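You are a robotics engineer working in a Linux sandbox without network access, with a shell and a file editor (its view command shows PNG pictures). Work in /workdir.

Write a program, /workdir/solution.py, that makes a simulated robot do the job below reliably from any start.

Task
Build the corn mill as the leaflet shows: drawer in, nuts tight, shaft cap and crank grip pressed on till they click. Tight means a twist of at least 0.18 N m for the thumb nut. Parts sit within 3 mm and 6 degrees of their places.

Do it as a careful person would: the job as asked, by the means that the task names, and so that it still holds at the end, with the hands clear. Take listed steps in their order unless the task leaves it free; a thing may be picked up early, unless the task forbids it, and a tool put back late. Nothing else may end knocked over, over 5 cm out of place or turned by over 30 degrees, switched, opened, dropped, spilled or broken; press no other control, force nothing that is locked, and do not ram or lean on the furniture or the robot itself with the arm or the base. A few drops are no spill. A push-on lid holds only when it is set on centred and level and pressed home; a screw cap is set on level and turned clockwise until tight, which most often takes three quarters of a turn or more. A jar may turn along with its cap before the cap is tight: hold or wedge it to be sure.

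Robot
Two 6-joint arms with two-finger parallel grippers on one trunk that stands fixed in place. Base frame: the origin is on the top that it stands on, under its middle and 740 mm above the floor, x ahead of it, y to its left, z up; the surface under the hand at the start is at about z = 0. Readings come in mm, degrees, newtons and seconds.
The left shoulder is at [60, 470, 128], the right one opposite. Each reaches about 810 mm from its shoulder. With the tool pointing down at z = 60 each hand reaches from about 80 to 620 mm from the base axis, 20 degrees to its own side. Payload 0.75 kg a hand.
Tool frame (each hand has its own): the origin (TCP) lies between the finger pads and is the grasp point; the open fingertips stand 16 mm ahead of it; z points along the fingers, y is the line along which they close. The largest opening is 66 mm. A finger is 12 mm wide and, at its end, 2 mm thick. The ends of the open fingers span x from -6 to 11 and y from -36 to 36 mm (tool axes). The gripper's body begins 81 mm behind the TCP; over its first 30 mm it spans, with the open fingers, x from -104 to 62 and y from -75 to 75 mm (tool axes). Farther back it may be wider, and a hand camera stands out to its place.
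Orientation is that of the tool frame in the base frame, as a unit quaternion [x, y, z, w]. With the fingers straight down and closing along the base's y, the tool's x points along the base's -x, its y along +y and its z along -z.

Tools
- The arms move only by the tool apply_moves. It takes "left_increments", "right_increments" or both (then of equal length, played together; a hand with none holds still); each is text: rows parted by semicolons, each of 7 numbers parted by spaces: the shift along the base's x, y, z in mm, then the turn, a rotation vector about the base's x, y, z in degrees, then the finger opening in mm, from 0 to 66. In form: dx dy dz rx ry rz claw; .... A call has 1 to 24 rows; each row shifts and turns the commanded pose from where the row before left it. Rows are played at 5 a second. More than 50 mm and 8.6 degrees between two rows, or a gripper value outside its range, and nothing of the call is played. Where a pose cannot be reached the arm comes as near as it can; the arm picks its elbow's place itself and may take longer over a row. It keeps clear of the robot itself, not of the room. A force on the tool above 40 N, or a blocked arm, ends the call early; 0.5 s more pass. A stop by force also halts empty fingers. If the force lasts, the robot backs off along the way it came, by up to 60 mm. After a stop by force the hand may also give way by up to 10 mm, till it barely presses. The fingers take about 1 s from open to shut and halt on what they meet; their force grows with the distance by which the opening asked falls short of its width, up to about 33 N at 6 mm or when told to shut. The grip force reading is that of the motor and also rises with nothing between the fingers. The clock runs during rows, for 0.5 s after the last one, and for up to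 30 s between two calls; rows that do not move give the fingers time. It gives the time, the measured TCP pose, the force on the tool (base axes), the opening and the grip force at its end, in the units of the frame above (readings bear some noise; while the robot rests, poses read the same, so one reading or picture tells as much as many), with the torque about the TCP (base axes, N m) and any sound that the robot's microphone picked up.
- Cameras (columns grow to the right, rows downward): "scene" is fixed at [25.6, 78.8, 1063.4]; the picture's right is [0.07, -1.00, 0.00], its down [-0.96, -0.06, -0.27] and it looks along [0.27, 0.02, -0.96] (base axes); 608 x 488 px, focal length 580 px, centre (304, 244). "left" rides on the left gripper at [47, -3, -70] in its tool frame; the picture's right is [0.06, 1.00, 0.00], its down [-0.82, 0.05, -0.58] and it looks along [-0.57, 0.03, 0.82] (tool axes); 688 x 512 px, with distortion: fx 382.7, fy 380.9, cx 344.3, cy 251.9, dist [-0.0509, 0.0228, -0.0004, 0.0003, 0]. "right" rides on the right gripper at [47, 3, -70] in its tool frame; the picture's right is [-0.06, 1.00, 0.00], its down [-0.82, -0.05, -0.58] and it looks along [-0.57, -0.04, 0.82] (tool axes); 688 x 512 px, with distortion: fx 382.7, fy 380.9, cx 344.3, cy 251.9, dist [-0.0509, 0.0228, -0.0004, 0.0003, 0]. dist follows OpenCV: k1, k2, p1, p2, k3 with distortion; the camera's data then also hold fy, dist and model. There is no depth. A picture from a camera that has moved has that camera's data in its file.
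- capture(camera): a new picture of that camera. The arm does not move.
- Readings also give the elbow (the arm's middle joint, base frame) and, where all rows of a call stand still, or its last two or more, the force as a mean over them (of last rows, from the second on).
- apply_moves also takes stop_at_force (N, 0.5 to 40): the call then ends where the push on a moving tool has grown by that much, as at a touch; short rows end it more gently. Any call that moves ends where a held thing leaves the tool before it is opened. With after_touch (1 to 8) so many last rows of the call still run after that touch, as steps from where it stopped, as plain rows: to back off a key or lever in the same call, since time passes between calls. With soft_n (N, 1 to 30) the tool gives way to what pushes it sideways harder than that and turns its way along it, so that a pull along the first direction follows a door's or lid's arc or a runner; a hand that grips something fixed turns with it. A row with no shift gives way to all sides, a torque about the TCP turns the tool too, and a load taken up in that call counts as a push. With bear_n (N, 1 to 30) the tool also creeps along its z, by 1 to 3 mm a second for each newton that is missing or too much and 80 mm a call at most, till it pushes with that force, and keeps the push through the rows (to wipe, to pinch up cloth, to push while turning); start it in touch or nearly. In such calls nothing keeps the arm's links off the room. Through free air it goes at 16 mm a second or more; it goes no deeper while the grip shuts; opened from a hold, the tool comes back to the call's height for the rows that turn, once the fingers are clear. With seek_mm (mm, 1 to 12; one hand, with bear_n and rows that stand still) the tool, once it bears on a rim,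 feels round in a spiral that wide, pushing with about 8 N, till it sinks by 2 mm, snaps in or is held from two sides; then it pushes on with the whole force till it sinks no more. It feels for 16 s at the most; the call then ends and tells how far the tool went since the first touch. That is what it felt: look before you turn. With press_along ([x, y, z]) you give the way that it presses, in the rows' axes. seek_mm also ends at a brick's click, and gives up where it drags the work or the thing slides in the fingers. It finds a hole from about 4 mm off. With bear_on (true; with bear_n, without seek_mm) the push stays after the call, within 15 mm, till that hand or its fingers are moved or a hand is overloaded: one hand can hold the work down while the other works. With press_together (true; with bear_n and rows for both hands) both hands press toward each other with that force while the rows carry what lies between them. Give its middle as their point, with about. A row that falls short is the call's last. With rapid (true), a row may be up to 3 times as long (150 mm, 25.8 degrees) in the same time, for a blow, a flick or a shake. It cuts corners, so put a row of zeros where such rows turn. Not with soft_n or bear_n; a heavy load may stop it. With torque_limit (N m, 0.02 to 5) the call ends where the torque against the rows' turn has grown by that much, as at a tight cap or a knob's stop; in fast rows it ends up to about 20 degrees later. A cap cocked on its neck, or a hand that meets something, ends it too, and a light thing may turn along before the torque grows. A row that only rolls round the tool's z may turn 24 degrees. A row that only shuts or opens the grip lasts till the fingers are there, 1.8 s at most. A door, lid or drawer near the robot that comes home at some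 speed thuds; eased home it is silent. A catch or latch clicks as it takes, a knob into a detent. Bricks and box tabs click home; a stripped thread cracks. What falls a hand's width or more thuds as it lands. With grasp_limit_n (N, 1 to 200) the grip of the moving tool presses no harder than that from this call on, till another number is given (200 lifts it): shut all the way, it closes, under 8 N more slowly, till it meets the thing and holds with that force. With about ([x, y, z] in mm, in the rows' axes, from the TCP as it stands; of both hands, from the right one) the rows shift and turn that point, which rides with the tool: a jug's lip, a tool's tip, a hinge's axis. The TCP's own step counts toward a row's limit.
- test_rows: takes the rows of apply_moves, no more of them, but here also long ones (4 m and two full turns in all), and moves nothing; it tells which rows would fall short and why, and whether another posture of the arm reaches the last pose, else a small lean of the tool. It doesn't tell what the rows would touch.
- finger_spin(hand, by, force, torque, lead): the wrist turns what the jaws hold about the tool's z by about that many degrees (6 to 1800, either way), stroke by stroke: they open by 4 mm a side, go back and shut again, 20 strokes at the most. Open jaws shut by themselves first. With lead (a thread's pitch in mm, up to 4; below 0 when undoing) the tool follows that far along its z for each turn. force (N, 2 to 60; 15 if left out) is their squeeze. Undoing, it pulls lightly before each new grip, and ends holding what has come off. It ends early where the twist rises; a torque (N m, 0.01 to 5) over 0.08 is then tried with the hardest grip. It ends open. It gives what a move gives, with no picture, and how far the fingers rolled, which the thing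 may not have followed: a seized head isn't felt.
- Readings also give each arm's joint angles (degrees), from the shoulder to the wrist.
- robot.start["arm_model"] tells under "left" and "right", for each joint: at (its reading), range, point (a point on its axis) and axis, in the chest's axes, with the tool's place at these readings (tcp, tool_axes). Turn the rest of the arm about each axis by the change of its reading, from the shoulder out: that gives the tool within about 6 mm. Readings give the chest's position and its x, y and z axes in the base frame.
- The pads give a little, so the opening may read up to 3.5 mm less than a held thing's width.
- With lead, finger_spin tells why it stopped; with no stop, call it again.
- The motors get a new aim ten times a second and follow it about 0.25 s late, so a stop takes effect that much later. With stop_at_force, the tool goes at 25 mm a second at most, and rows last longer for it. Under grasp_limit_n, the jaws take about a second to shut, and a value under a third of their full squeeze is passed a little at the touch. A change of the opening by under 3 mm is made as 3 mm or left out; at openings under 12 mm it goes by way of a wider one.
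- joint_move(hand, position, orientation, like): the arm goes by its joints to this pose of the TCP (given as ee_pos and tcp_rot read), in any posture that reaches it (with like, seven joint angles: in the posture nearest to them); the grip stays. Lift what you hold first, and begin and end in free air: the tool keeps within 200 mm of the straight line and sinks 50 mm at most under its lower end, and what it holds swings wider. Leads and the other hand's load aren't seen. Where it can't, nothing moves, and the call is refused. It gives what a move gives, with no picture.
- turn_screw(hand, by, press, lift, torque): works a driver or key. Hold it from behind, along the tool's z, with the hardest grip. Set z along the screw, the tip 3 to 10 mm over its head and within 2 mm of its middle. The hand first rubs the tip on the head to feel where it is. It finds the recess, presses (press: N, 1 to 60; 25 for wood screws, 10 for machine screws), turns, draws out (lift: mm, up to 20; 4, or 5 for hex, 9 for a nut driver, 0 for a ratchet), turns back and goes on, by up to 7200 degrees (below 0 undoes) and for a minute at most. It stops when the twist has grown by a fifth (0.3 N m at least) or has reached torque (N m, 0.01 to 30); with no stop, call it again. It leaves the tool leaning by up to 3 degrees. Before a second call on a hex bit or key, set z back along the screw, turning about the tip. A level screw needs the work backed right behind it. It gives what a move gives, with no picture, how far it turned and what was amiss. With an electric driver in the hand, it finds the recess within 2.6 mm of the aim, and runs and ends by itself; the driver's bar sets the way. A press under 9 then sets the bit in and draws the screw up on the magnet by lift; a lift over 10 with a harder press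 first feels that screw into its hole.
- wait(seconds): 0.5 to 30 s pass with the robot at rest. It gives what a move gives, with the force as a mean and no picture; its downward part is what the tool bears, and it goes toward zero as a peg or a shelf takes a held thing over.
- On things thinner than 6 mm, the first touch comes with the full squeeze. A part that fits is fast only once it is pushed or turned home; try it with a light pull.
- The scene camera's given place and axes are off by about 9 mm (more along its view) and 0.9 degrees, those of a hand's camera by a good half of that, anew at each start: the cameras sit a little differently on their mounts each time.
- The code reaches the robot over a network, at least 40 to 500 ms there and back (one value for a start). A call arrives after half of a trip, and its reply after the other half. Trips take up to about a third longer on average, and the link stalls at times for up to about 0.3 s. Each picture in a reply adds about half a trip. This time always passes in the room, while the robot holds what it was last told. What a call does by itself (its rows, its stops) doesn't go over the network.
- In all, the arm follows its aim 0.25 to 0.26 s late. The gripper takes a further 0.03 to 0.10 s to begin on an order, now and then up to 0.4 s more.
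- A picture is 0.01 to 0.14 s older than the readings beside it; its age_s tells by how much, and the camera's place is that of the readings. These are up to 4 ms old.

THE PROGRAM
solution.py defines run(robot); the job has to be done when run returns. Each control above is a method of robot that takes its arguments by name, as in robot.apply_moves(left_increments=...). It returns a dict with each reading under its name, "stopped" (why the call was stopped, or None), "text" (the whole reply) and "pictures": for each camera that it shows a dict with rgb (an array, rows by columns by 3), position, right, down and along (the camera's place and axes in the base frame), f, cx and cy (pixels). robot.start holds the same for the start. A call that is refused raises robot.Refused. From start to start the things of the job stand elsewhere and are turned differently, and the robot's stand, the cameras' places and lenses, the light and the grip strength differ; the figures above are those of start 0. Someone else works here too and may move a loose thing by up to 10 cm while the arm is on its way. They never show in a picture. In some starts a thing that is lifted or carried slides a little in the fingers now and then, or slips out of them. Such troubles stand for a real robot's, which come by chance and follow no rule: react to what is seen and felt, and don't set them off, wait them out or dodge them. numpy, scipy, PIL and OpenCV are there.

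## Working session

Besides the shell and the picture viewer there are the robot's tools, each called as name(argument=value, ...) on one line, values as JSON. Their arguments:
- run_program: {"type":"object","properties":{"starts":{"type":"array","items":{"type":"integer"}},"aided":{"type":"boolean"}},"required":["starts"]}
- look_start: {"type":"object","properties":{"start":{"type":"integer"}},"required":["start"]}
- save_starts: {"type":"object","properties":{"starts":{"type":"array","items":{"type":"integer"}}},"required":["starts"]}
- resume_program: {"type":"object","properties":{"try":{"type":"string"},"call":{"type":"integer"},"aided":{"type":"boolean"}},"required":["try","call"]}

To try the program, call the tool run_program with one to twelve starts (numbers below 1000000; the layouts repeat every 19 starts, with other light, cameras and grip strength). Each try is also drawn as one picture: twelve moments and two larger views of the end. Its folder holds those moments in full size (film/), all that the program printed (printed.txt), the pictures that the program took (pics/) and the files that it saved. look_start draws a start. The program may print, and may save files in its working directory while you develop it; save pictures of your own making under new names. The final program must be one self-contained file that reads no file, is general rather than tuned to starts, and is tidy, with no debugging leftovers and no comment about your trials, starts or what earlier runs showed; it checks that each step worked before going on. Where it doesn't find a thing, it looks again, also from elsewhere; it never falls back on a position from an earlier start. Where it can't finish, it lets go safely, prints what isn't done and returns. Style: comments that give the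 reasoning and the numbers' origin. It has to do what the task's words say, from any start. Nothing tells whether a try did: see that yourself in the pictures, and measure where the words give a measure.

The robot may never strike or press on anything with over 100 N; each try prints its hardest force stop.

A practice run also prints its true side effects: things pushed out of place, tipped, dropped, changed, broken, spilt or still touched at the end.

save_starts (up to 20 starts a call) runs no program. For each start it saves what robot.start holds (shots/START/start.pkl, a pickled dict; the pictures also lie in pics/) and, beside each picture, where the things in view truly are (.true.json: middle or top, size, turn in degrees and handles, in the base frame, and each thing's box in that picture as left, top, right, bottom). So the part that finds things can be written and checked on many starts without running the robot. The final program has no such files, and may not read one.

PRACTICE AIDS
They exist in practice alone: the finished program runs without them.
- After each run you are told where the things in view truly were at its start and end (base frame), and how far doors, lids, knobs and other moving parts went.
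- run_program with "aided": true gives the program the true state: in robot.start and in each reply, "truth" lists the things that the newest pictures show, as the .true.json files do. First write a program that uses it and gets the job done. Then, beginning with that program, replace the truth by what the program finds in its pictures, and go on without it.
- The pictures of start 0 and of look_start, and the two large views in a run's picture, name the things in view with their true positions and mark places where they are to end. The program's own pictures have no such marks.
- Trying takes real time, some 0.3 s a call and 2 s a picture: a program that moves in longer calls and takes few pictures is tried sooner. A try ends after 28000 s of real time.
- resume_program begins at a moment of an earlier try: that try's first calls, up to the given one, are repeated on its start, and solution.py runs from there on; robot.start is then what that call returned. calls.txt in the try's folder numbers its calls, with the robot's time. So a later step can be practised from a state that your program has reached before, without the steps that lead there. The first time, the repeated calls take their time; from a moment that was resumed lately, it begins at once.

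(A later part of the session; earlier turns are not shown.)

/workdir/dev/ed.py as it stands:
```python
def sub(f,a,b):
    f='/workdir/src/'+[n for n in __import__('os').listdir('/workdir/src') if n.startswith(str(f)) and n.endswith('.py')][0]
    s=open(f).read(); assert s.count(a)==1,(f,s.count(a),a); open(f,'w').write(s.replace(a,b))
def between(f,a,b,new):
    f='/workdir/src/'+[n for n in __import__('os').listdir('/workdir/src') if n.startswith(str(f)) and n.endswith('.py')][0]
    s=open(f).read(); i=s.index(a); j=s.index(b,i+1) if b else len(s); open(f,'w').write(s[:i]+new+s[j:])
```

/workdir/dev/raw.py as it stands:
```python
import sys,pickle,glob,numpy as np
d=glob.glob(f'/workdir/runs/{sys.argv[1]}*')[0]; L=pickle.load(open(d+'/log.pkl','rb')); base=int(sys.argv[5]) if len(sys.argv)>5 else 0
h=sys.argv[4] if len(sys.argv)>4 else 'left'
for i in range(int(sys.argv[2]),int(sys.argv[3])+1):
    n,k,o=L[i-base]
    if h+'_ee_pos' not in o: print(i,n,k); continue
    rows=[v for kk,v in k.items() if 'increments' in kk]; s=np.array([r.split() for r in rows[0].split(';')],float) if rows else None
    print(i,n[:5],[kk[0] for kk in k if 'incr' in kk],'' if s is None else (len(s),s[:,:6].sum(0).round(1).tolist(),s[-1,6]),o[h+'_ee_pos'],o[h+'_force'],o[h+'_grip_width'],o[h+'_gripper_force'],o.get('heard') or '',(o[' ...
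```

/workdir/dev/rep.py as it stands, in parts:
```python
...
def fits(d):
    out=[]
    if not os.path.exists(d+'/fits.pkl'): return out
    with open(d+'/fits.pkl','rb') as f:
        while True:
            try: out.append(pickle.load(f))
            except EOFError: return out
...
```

run_program(starts=[37,38,39,40,41,42,43,44], aided=true)

```text
start 37: the program ran to its end; ended at 1693 s after 1149 calls; force stops 0; side effects: none; picture: runs/025_start37/film.png
truly, at the start (base frame, mm): mill body middle [337.0, 127.0, 92.0], turned -178.0 degrees; meal drawer middle [423.0, 423.0, 29.0], turned -88.0 degrees; burr spring middle [260.0, -130.0, 11.0], turned -90.0 degrees; burr shaft middle [470.0, -130.0, 67.0], turned -90.0 degrees; ring burr middle [470.0, -192.0, 24.0], turned -90.0 degrees; hopper middle [253.0, 448.0, 36.0], turned 73.0 degrees; brass pillar middle [345.0, -65.0, 43.0], turned -90.0 degrees; brass pillar middle [405.0, -65.0, 43.0], turned -90.0 degrees; mill bridge middle [417.0, 312.0, 10.0], turned -88.0 degrees; shaft collar middle [470.0, -65.0, 15.0], turned -90.0 degrees; crank middle [363.0, -196.0, 16.0], turned -90.0 degrees; thumb nut middle [325.0, -130.0, 12.0], turned -90.0 degrees; thumb nut middle [390.0, -130.0, 12.0], turned -90.0 degrees; crank grip middle [270.0, -65.0, 23.0], turned -90.0 degrees; shaft cap middle [272.0, 318.0, 13.0], turned -88.0 degrees; mill burr tray middle [370.0, -130.0, 10.0], turned -90.0 degrees
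truly, at the end (base frame, mm): mill body middle [222.0, 142.0, 92.0], turned -166.0 degrees; burr shaft middle [221.0, 145.0, 153.0], turned -58.0 degrees; hopper middle [220.0, 145.0, 118.0], turned -154.0 degrees; brass pillar middle [277.0, 158.0, 115.0], turned -178.0 degrees; brass pillar middle [164.0, 131.0, 115.0], turned 36.0 degrees; mill bridge middle [220.0, 146.0, 160.0], turned -76.0 degrees; shaft collar middle [470.0, -65.0, 15.0], turned -90.0 degrees; crank middle [362.0, -196.0, 16.0], turned -90.0 degrees; thumb nut middle [325.0, -130.0, 12.0], turned -90.0 degrees; thumb nut middle [165.0, 131.0, 174.0], turned 64.0 degrees; crank grip middle [270.0, -65.0, 23.0], turned -90.0 degrees; shaft cap middle [272.0, 318.0, 13.0], turned -88.0 degrees; dishcloth middle [322.0, -471.0, 18.0], its own corners [[313.0, -383.0, 3.0], [255.0, -506.0, 1.0], [365.0, -566.0, 1.0], [408.0, -357.0, 1.0]], 29% lying open; mill drawer tray middle [365.0, 381.0, 6.0], turned -88.0 degrees; mill burr tray middle [370.0, -130.0, 10.0], turned -90.0 degrees; corn mill leaflet middle [627.0, 410.0, 133.0], turned -90.0 degrees
step 10 devlib.Trouble: not found on the table: thumb nut

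start 38: the program ran to its end; ended at 1933 s after 1142 calls; force stops 0; side effects: none; picture: runs/025_start38/film.png
truly, at the start (base frame, mm): mill body middle [337.0, 115.0, 92.0], turned 178.0 degrees; meal drawer middle [379.0, 380.0, 29.0], turned -90.0 degrees; burr spring middle [219.0, -166.0, 11.0], turned -85.0 degrees; burr shaft middle [428.0, -148.0, 67.0], turned -85.0 degrees; ring burr middle [434.0, -210.0, 24.0], turned -85.0 degrees; hopper middle [230.0, 366.0, 36.0], turned 150.0 degrees; brass pillar middle [298.0, -94.0, 43.0], turned -85.0 degrees; brass pillar middle [358.0, -89.0, 43.0], turned -85.0 degrees; mill bridge middle [370.0, 270.0, 10.0], turned -90.0 degrees; shaft collar middle [423.0, -84.0, 15.0], turned -85.0 degrees; crank middle [327.0, -223.0, 16.0], turned -85.0 degrees; thumb nut middle [284.0, -161.0, 12.0], turned -85.0 degrees; thumb nut middle [349.0, -155.0, 12.0], turned -85.0 degrees; crank grip middle [224.0, -101.0, 23.0], turned -85.0 degrees; shaft cap middle [225.0, 280.0, 13.0], turned -90.0 degrees; mill burr tray middle [329.0, -157.0, 10.0], turned -85.0 degrees
truly, at the end (base frame, mm): mill body middle [117.0, 122.0, 92.0], turned -140.0 degrees; meal drawer middle [102.0, 139.0, 38.0], turned -140.0 degrees; ring burr middle [115.0, 125.0, 96.0], turned -84.0 degrees; hopper middle [115.0, 125.0, 118.0], turned -93.0 degrees; brass pillar middle [71.0, 88.0, 115.0], turned 31.0 degrees; mill bridge middle [115.0, 126.0, 160.0], turned 130.0 degrees; shaft collar middle [114.0, 126.0, 177.0], turned -152.0 degrees; crank middle [77.0, 117.0, 199.0], turned -77.0 degrees; thumb nut middle [71.0, 87.0, 174.0], turned -3.0 degrees; thumb nut middle [160.0, 162.0, 174.0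], turned -154.0 degrees; crank grip middle [37.0, 108.0, 211.0], turned -1.0 degrees; shaft cap middle [113.0, 126.0, 215.0], turned -119.0 degrees; dishcloth middle [272.0, -521.0, 18.0], its own corners [[263.0, -433.0, 3.0], [205.0, -556.0, 1.0], [315.0, -616.0, 1.0], [358.0, -407.0, 1.0]], 29% lying open; mill burr tray middle [329.0, -157.0, 10.0], turned -85.0 degrees; mill drawer tray middle [320.0, 340.0, 6.0], turned -90.0 degrees
done

start 39: the program ran to its end; ended at 641 s after 303 calls; force stops 0; side effects: none; picture: runs/025_start39/film.png
truly, at the start (base frame, mm): mill body middle [378.0, 32.0, 92.0], turned 14.0 degrees; meal drawer middle [429.0, 330.0, 29.0], turned -90.0 degrees; burr spring middle [262.0, -232.0, 11.0], turned -90.0 degrees; burr shaft middle [472.0, -233.0, 67.0], turned -90.0 degrees; ring burr middle [472.0, -295.0, 24.0], turned -90.0 degrees; hopper middle [157.0, 315.0, 32.0], turned -140.0 degrees; brass pillar middle [348.0, -168.0, 43.0], turned -90.0 degrees; brass pillar middle [408.0, -168.0, 43.0], turned -90.0 degrees; mill bridge middle [420.0, 220.0, 10.0], turned -90.0 degrees; shaft collar middle [473.0, -168.0, 15.0], turned -90.0 degrees; crank middle [365.0, -299.0, 16.0], turned -90.0 degrees; thumb nut middle [327.0, -233.0, 12.0], turned -90.0 degrees; thumb nut middle [392.0, -233.0, 12.0], turned -90.0 degrees; crank grip middle [273.0, -167.0, 23.0], turned -90.0 degrees; shaft cap middle [275.0, 230.0, 13.0], turned -90.0 degrees; mill burr tray middle [372.0, -233.0, 10.0], turned -90.0 degrees
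truly, at the end (base frame, mm): mill body middle [179.0, 114.0, 92.0], turned -12.0 degrees; meal drawer middle [431.0, 333.0, 29.0], turned -92.0 degrees; burr spring middle [262.0, -232.0, 11.0], turned -90.0 degrees; burr shaft middle [472.0, -233.0, 67.0], turned -90.0 degrees; ring burr middle [472.0, -295.0, 24.0], turned -90.0 degrees; hopper middle [157.0, 315.0, 32.0], turned -140.0 degrees; brass pillar middle [348.0, -168.0, 43.0], turned -90.0 degrees; brass pillar middle [408.0, -168.0, 43.0], turned -90.0 degrees; mill bridge middle [418.0, 224.0, 10.0], turned -92.0 degrees; shaft collar middle [473.0, -168.0, 15.0], turned -90.0 degrees; crank middle [365.0, -299.0, 16.0], turned -90.0 degrees; thumb nut middle [327.0, -233.0, 12.0], turned -90.0 degrees; thumb nut middle [392.0, -233.0, 12.0], turned -90.0 degrees; crank grip middle [273.0, -167.0, 23.0], turned -90.0 degrees; shaft cap middle [274.0, 237.0, 13.0], turned -92.0 degrees; mill drawer tray middle [370.0, 295.0, 6.0], turned -92.0 degrees
step 1 devlib.Trouble: there is no free place for the mill

start 40: the program ran to its end; ended at 1545 s after 1020 calls; force stops 0; side effects: none; picture: runs/025_start40/film.png
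truly, at the start (base frame, mm): mill body middle [351.0, 132.0, 92.0], turned -78.0 degrees; meal drawer middle [426.0, 425.0, 29.0], turned -91.0 degrees; burr spring middle [260.0, -130.0, 11.0], turned -90.0 degrees; burr shaft middle [470.0, -130.0, 67.0], turned -90.0 degrees; ring burr middle [470.0, -192.0, 24.0], turned -90.0 degrees; hopper middle [251.0, 459.0, 36.0], turned 158.0 degrees; brass pillar middle [345.0, -65.0, 43.0], turned -90.0 degrees; brass pillar middle [405.0, -65.0, 43.0], turned -90.0 degrees; mill bridge middle [415.0, 316.0, 10.0], turned -91.0 degrees; shaft collar middle [470.0, -65.0, 15.0], turned -90.0 degrees; crank middle [363.0, -196.0, 16.0], turned -90.0 degrees; thumb nut middle [325.0, -130.0, 12.0], turned -90.0 degrees; thumb nut middle [390.0, -130.0, 12.0], turned -90.0 degrees; crank grip middle [270.0, -65.0, 23.0], turned -90.0 degrees; shaft cap middle [270.0, 328.0, 13.0], turned -91.0 degrees; mill burr tray middle [370.0, -130.0, 10.0], turned -90.0 degrees
truly, at the end (base frame, mm): mill body middle [262.0, 166.0, 92.0], turned -76.0 degrees; meal drawer middle [242.0, 162.0, 38.0], turned -76.0 degrees; burr shaft middle [258.0, 165.0, 153.0], turned -15.0 degrees; ring burr middle [259.0, 165.0, 96.0], turned 3.0 degrees; hopper middle [259.0, 165.0, 118.0], turned -157.0 degrees; brass pillar middle [245.0, 222.0, 115.0], turned -53.0 degrees; brass pillar middle [273.0, 109.0, 115.0], turned 112.0 degrees; mill bridge middle [259.0, 166.0, 160.0], turned -166.0 degrees; shaft collar middle [258.0, 165.0, 177.0], turned -29.0 degrees; crank middle [248.0, 128.0, 199.0], turned -15.0 degrees; thumb nut middle [245.0, 221.0, 174.0], turned -72.0 degrees; thumb nut middle [273.0, 109.0, 174.0], turned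 113.0 degrees; crank grip middle [237.0, 89.0, 212.0], turned 108.0 degrees; shaft cap middle [258.0, 165.0, 215.0], turned -118.0 degrees; dishcloth middle [323.0, -470.0, 18.0], its own corners [[313.0, -383.0, 3.0], [255.0, -506.0, 1.0], [365.0, -566.0, 1.0], [408.0, -356.0, 1.0]], 29% lying open; mill burr tray middle [370.0, -130.0, 10.0], turned -90.0 degrees
done

start 41: the program ran to its end; ended at 1530 s after 1043 calls; force stops 0; side effects: none; picture: runs/025_start41/film.png
truly, at the start (base frame, mm): mill body middle [364.0, 113.0, 92.0], turned -31.0 degrees; meal drawer middle [429.0, 430.0, 29.0], turned -90.0 degrees; burr spring middle [260.0, -130.0, 11.0], turned -90.0 degrees; burr shaft middle [470.0, -130.0, 67.0], turned -90.0 degrees; ring burr middle [470.0, -192.0, 24.0], turned -90.0 degrees; hopper middle [253.0, 457.0, 36.0], turned 120.0 degrees; brass pillar middle [345.0, -65.0, 43.0], turned -90.0 degrees; brass pillar middle [405.0, -65.0, 43.0], turned -90.0 degrees; mill bridge middle [420.0, 320.0, 10.0], turned -90.0 degrees; shaft collar middle [470.0, -65.0, 15.0], turned -90.0 degrees; crank middle [363.0, -196.0, 16.0], turned -90.0 degrees; thumb nut middle [325.0, -130.0, 12.0], turned -90.0 degrees; thumb nut middle [390.0, -130.0, 12.0], turned -90.0 degrees; crank grip middle [270.0, -65.0, 23.0], turned -90.0 degrees; shaft cap middle [275.0, 330.0, 13.0], turned -90.0 degrees; mill burr tray middle [370.0, -130.0, 10.0], turned -90.0 degrees
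truly, at the end (base frame, mm): mill body middle [271.0, 146.0, 92.0], turned -58.0 degrees; meal drawer middle [254.0, 135.0, 38.0], turned -58.0 degrees; burr shaft middle [268.0, 145.0, 153.0], turned -44.0 degrees; hopper middle [269.0, 146.0, 118.0], turned -30.0 degrees; brass pillar middle [237.0, 194.0, 115.0], turned -49.0 degrees; brass pillar middle [299.0, 96.0, 115.0], turned 160.0 degrees; mill bridge middle [268.0, 145.0, 160.0], turned -148.0 degrees; shaft collar middle [470.0, -65.0, 15.0], turned -90.0 degrees; crank middle [362.0, -196.0, 16.0], turned -90.0 degrees; thumb nut middle [325.0, -130.0, 12.0], turned -90.0 degrees; thumb nut middle [299.0, 96.0, 175.0], turned 64.0 degrees; crank grip middle [270.0, -66.0, 23.0], turned -90.0 degrees; shaft cap middle [275.0, 330.0, 13.0], turned -90.0 degrees; dishcloth middle [322.0, -471.0, 18.0], its own corners [[313.0, -383.0, 3.0], [255.0, -506.0, 1.0], [365.0, -566.0, 1.0], [408.0, -357.0, 1.0]], 29% lying open; mill drawer tray middle [370.0, 390.0, 6.0], turned -90.0 degrees; mill burr tray middle [370.0, -130.0, 10.0], turned -90.0 degrees
step 10 devlib.Trouble: not found on the table: thumb nut

start 42: the program ran to its end; ended at 1850 s after 1062 calls; force stops 0; side effects: none; picture: runs/025_start42/film.png
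truly, at the start (base frame, mm): mill body middle [433.0, -10.0, 92.0], turned 102.0 degrees; meal drawer middle [430.0, 330.0, 29.0], turned -90.0 degrees; burr spring middle [266.0, -236.0, 11.0], turned -88.0 degrees; burr shaft middle [476.0, -228.0, 67.0], turned -88.0 degrees; ring burr middle [479.0, -290.0, 24.0], turned -88.0 degrees; hopper middle [154.0, 320.0, 32.0], turned 138.0 degrees; brass pillar middle [349.0, -168.0, 43.0], turned -88.0 degrees; brass pillar middle [409.0, -166.0, 43.0], turned -88.0 degrees; mill bridge middle [420.0, 220.0, 10.0], turned -90.0 degrees; shaft collar middle [474.0, -163.0, 15.0], turned -88.0 degrees; crank middle [371.0, -298.0, 16.0], turned -88.0 degrees; thumb nut middle [331.0, -234.0, 12.0], turned -88.0 degrees; thumb nut middle [396.0, -231.0, 12.0], turned -88.0 degrees; crank grip middle [274.0, -171.0, 23.0], turned -88.0 degrees; shaft cap middle [275.0, 230.0, 13.0], turned -90.0 degrees; mill drawer tray middle [370.0, 290.0, 6.0], turned -90.0 degrees
truly, at the end (base frame, mm): mill body middle [117.0, 118.0, 92.0], turned -175.0 degrees; meal drawer middle [115.0, 143.0, 38.0], turned -175.0 degrees; burr shaft middle [116.0, 122.0, 153.0], turned -52.0 degrees; ring burr middle [117.0, 122.0, 96.0], turned -24.0 degrees; hopper middle [117.0, 121.0, 118.0], turned -81.0 degrees; brass pillar middle [174.0, 127.0, 115.0], turned 168.0 degrees; brass pillar middle [59.0, 116.0, 115.0], turned -15.0 degrees; mill bridge middle [117.0, 121.0, 160.0], turned -85.0 degrees; shaft collar middle [116.0, 122.0, 177.0], turned -80.0 degrees; crank middle [81.0, 136.0, 199.0], turned -112.0 degrees; thumb nut middle [174.0, 126.0, 174.0], turned 150.0 degrees; thumb nut middle [59.0, 116.0, 174.0],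 turned -6.0 degrees; crank grip middle [42.0, 152.0, 211.0], turned -54.0 degrees; shaft cap middle [115.0, 123.0, 215.0], turned -126.0 degrees; mill burr tray middle [376.0, -232.0, 10.0], turned -88.0 degrees; dishcloth middle [322.0, -571.0, 18.0], its own corners [[313.0, -483.0, 3.0], [255.0, -606.0, 1.0], [365.0, -666.0, 1.0], [408.0, -457.0, 1.0]], 29% lying open
done

start 43: the program ran to its end; ended at 1857 s after 1055 calls; force stops 0; side effects: none; picture: runs/025_start43/film.png
truly, at the start (base frame, mm): mill body middle [394.0, 107.0, 92.0], turned -167.0 degrees; meal drawer middle [430.0, 430.0, 29.0], turned -90.0 degrees; burr spring middle [260.0, -130.0, 11.0], turned -90.0 degrees; burr shaft middle [470.0, -130.0, 67.0], turned -90.0 degrees; ring burr middle [470.0, -192.0, 24.0], turned -90.0 degrees; hopper middle [235.0, 539.0, 32.0], turned 150.0 degrees; brass pillar middle [345.0, -65.0, 43.0], turned -90.0 degrees; brass pillar middle [405.0, -65.0, 43.0], turned -90.0 degrees; mill bridge middle [420.0, 320.0, 10.0], turned -90.0 degrees; shaft collar middle [470.0, -65.0, 15.0], turned -90.0 degrees; crank middle [363.0, -196.0, 16.0], turned -90.0 degrees; thumb nut middle [325.0, -130.0, 12.0], turned -90.0 degrees; thumb nut middle [390.0, -130.0, 12.0], turned -90.0 degrees; crank grip middle [270.0, -65.0, 23.0], turned -90.0 degrees; shaft cap middle [275.0, 330.0, 13.0], turned -90.0 degrees; mill burr tray middle [370.0, -130.0, 10.0], turned -90.0 degrees
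truly, at the end (base frame, mm): mill body middle [250.0, 153.0, 92.0], turned -150.0 degrees; meal drawer middle [240.0, 174.0, 38.0], turned -150.0 degrees; burr shaft middle [248.0, 157.0, 153.0], turned -28.0 degrees; ring burr middle [249.0, 155.0, 96.0], turned 51.0 degrees; hopper middle [249.0, 154.0, 118.0], turned -93.0 degrees; brass pillar middle [198.0, 127.0, 115.0], turned 54.0 degrees; mill bridge middle [249.0, 157.0, 160.0], turned -60.0 degrees; shaft collar middle [248.0, 157.0, 177.0], turned -11.0 degrees; crank middle [210.0, 156.0, 199.0], turned -88.0 degrees; thumb nut middle [299.0, 185.0, 174.0], turned 174.0 degrees; thumb nut middle [198.0, 127.0, 174.0], turned 54.0 degrees; crank grip middle [169.0, 155.0, 211.0], turned 33.0 degrees; shaft cap middle [248.0, 157.0, 215.0], turned -118.0 degrees; dishcloth middle [322.0, -471.0, 18.0], its own corners [[313.0, -383.0, 3.0], [255.0, -506.0, 1.0], [365.0, -566.0, 1.0], [408.0, -357.0, 1.0]], 29% lying open; mill burr tray middle [370.0, -131.0, 10.0], turned -90.0 degrees; mill drawer tray middle [370.0, 390.0, 6.0], turned -90.0 degrees
done

start 44: the program ran to its end; ended at 868 s after 464 calls; force stops 0; side effects: none; picture: runs/025_start44/film.png
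truly, at the start (base frame, mm): mill body middle [317.0, 130.0, 92.0], turned -77.0 degrees; meal drawer middle [379.0, 430.0, 29.0], turned -90.0 degrees; burr spring middle [210.0, -130.0, 11.0], turned -90.0 degrees; burr shaft middle [420.0, -130.0, 67.0], turned -90.0 degrees; ring burr middle [420.0, -192.0, 24.0], turned -90.0 degrees; hopper middle [235.0, 435.0, 36.0], turned -90.0 degrees; brass pillar middle [295.0, -65.0, 43.0], turned -90.0 degrees; brass pillar middle [355.0, -65.0, 43.0], turned -90.0 degrees; mill bridge middle [370.0, 320.0, 10.0], turned -90.0 degrees; shaft collar middle [420.0, -65.0, 15.0], turned -90.0 degrees; crank middle [313.0, -196.0, 16.0], turned -90.0 degrees; thumb nut middle [275.0, -130.0, 12.0], turned -90.0 degrees; thumb nut middle [340.0, -130.0, 12.0], turned -90.0 degrees; crank grip middle [220.0, -65.0, 23.0], turned -90.0 degrees; mill burr tray middle [320.0, -130.0, 10.0], turned -90.0 degrees; dishcloth middle [273.0, -470.0, 18.0], its own corners [[263.0, -383.0, 3.0], [205.0, -506.0, 1.0], [315.0, -566.0, 1.0], [358.0, -356.0, 1.0]], 29% lying open
truly, at the end (base frame, mm): mill body middle [264.0, 163.0, 92.0], turned -88.0 degrees; meal drawer middle [243.0, 163.0, 38.0], turned -88.0 degrees; burr spring middle [210.0, -130.0, 11.0], turned -90.0 degrees; burr shaft middle [420.0, -130.0, 67.0], turned -90.0 degrees; ring burr middle [420.0, -192.0, 24.0], turned -90.0 degrees; hopper middle [235.0, 435.0, 36.0], turned -90.0 degrees; brass pillar middle [295.0, -65.0, 43.0], turned -90.0 degrees; brass pillar middle [355.0, -65.0, 43.0], turned -90.0 degrees; mill bridge middle [370.0, 320.0, 10.0], turned -90.0 degrees; shaft collar middle [420.0, -65.0, 15.0], turned -90.0 degrees; crank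 middle [313.0, -196.0, 16.0], turned -90.0 degrees; thumb nut middle [275.0, -130.0, 12.0], turned -90.0 degrees; thumb nut middle [340.0, -130.0, 12.0], turned -90.0 degrees; crank grip middle [220.0, -65.0, 23.0], turned -90.0 degrees; shaft cap middle [225.0, 330.0, 13.0], turned -90.0 degrees; dishcloth middle [273.0, -470.0, 18.0], its own corners [[263.0, -383.0, 3.0], [205.0, -506.0, 1.0], [315.0, -566.0, 1.0], [358.0, -356.0, 1.0]], 29% lying open
step 1 devlib.Trouble: not found on the table: drawer
```

```bash
cd /workdir
for s in 37 38 39 40 41 42 43 44; do echo == $s; grep "TROUBLE\|stopped\|swing\|drawer gap" runs/025_start$s/notes.txt | cut -c1-110 | head -12; done
```

```text
== 37
167 swing [0.6 -1.6 -0.4]
189 drawer gap -0.18 0.56 47
626 TROUBLE the bridge sticks 11 mm above its seat
779 stopped stopped in row 15 (left hand): the torque grew by the amount asked; the commanded pose is now the 
780 stroke 2294.20 stopped in row 15 (left hand): the torque grew by the amount asked; the commanded pose is n
787 TROUBLE the thumb nut slipped out of the left hand
861 TROUBLE not found on the table: thumb nut
933 TROUBLE not found on the table: thumb nut
1005 TROUBLE not found on the table: thumb nut
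1077 TROUBLE not found on the table: thumb nut
1149 TROUBLE not found on the table: thumb nut
== 38
141 swing [3.5 -0.2 2.8]
163 drawer gap -0.28 0.48 41
701 stopped stopped in row 14 (left hand): the torque grew by the amount asked; the commanded pose is now the 
702 stroke 2245.10 stopped in row 14 (left hand): the torque grew by the amount asked; the commanded pose is n
825 stopped stopped in row 10 (left hand): the torque grew by the amount asked; the commanded pose is now the 
826 stroke 2178.80 stopped in row 10 (left hand): the torque grew by the amount asked; the commanded pose is n
1044 TROUBLE the crank grip sticks 9 mm above its seat
1089 TROUBLE the crank grip sticks 10 mm above its seat
== 39
258 TROUBLE the drawer is no longer where it was
303 TROUBLE there is no free place for the mill
303 TROUBLE there is no free place for the mill
303 TROUBLE there is no free place for the mill
303 TROUBLE there is no free place for the mill
303 TROUBLE there is no free place for the mill
== 40
115 swing [2.8 -0.6 1.3]
137 drawer gap 6.79 0.44 47
146 drawer gap -1.45 0.47 39
212 stopped stopped in row 4 (right hand): the held thing left the tool; the commanded pose is now the measure
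213 TROUBLE the burr shaft slipped out of the right hand
277 stopped stopped in row 5 (right hand): the held thing left the tool; the commanded pose is now the measure
278 TROUBLE the ring burr slipped out of the right hand
644 stopped stopped in row 11 (left hand): the torque grew by the amount asked; the commanded pose is now the 
645 stroke 2196.90 stopped in row 11 (left hand): the torque grew by the amount asked; the commanded pose is n
752 stopped stopped in row 15 (left hand): the torque grew by the amount asked; the commanded pose is now the 
753 stroke 2292.20 stopped in row 15 (left hand): the torque grew by the amount asked; the commanded pose is n
773 TROUBLE the collar is no longer where it was
== 41
102 swing [2.1 -1.4 0.2]
125 drawer gap -1.52 0.66 54
650 TROUBLE the thumb nut slipped out of the left hand
731 TROUBLE not found on the table: thumb nut
809 TROUBLE not found on the table: thumb nut
887 TROUBLE not found on the table: thumb nut
965 TROUBLE not found on the table: thumb nut
1043 TROUBLE not found on the table: thumb nut
== 42
168 swing [2.6 -0.7 1.3]
180 drawer gap 36.72 0.67 110
195 drawer gap -0.60 0.53 45
210 stopped stopped in row 6 (left hand): the held thing left the tool; the commanded pose is now the measured
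710 stopped stopped in row 14 (left hand): the torque grew by the amount asked; the commanded pose is now the 
711 stroke 2260.50 stopped in row 14 (left hand): the torque grew by the amount asked; the commanded pose is n
826 stopped stopped in row 12 (left hand): the torque grew by the amount asked; the commanded pose is now the 
827 stroke 2215.30 stopped in row 12 (left hand): the torque grew by the amount asked; the commanded pose is n
902 TROUBLE the crank is no longer where it was
== 43
106 stopped stopped in row 6 (left hand): the held thing left the tool; the commanded pose is now the measured
107 TROUBLE the drawer slipped out of the left hand
136 swing [1.9 -0.9 0.7]
158 drawer gap -0.25 0.61 51
685 stopped stopped in row 12 (left hand): the torque grew by the amount asked; the commanded pose is now the 
686 stroke 2209.70 stopped in row 12 (left hand): the torque grew by the amount asked; the commanded pose is n
793 stopped stopped in row 13 (left hand): the torque grew by the amount asked; the commanded pose is now the 
794 stroke 2252.60 stopped in row 13 (left hand): the torque grew by the amount asked; the commanded pose is n
== 44
118 swing [3.0 -1.2 1.2]
140 drawer gap 5.78 0.48 50
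149 drawer gap 5.45 0.39 41
149 TROUBLE the drawer is not seen in its opening
212 TROUBLE not found on the table: drawer
275 TROUBLE not found on the table: drawer
338 TROUBLE not found on the table: drawer
401 TROUBLE not found on the table: drawer
464 TROUBLE not found on the table: drawer
```

```bash
cd /workdir && ls && wc -l src/*.py dev/*.py
```

```text
dev
pics
runs
shots
solution.py
src
start0
    87 src/10_geom.py
   160 src/20_solids.py
   232 src/30_view.py
    99 src/40_parts.py
   205 src/50_arm.py
    99 src/55_room.py
   108 src/60_survey.py
   123 src/70_bench.py
   154 src/72_look.py
   223 src/75_find.py
   125 src/78_hands.py
   126 src/79_stand.py
   293 src/80_job.py
    35 dev/all.py
     9 dev/blind.py
    30 dev/body.py
    27 dev/body2.py
    15 dev/dbg.py
    94 dev/devlib.py
    26 dev/devsol.py
     6 dev/ed.py
    37 dev/fake.py
    36 dev/h.py
    26 dev/kfit.py
    28 dev/kin.py
    20 dev/lag.py
    91 dev/lib.py
    24 dev/map.py
    15 dev/mont.py
    37 dev/parts.py
    31 dev/parts2.py
     8 dev/raw.py
    57 dev/rep.py
     7 dev/sounds.py
     2 dev/steps.py
     8 dev/sv.py
    28 dev/tf.py
  2731 total
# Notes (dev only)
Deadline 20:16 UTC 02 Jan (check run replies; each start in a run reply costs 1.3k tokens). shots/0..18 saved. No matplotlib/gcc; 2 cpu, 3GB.
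```

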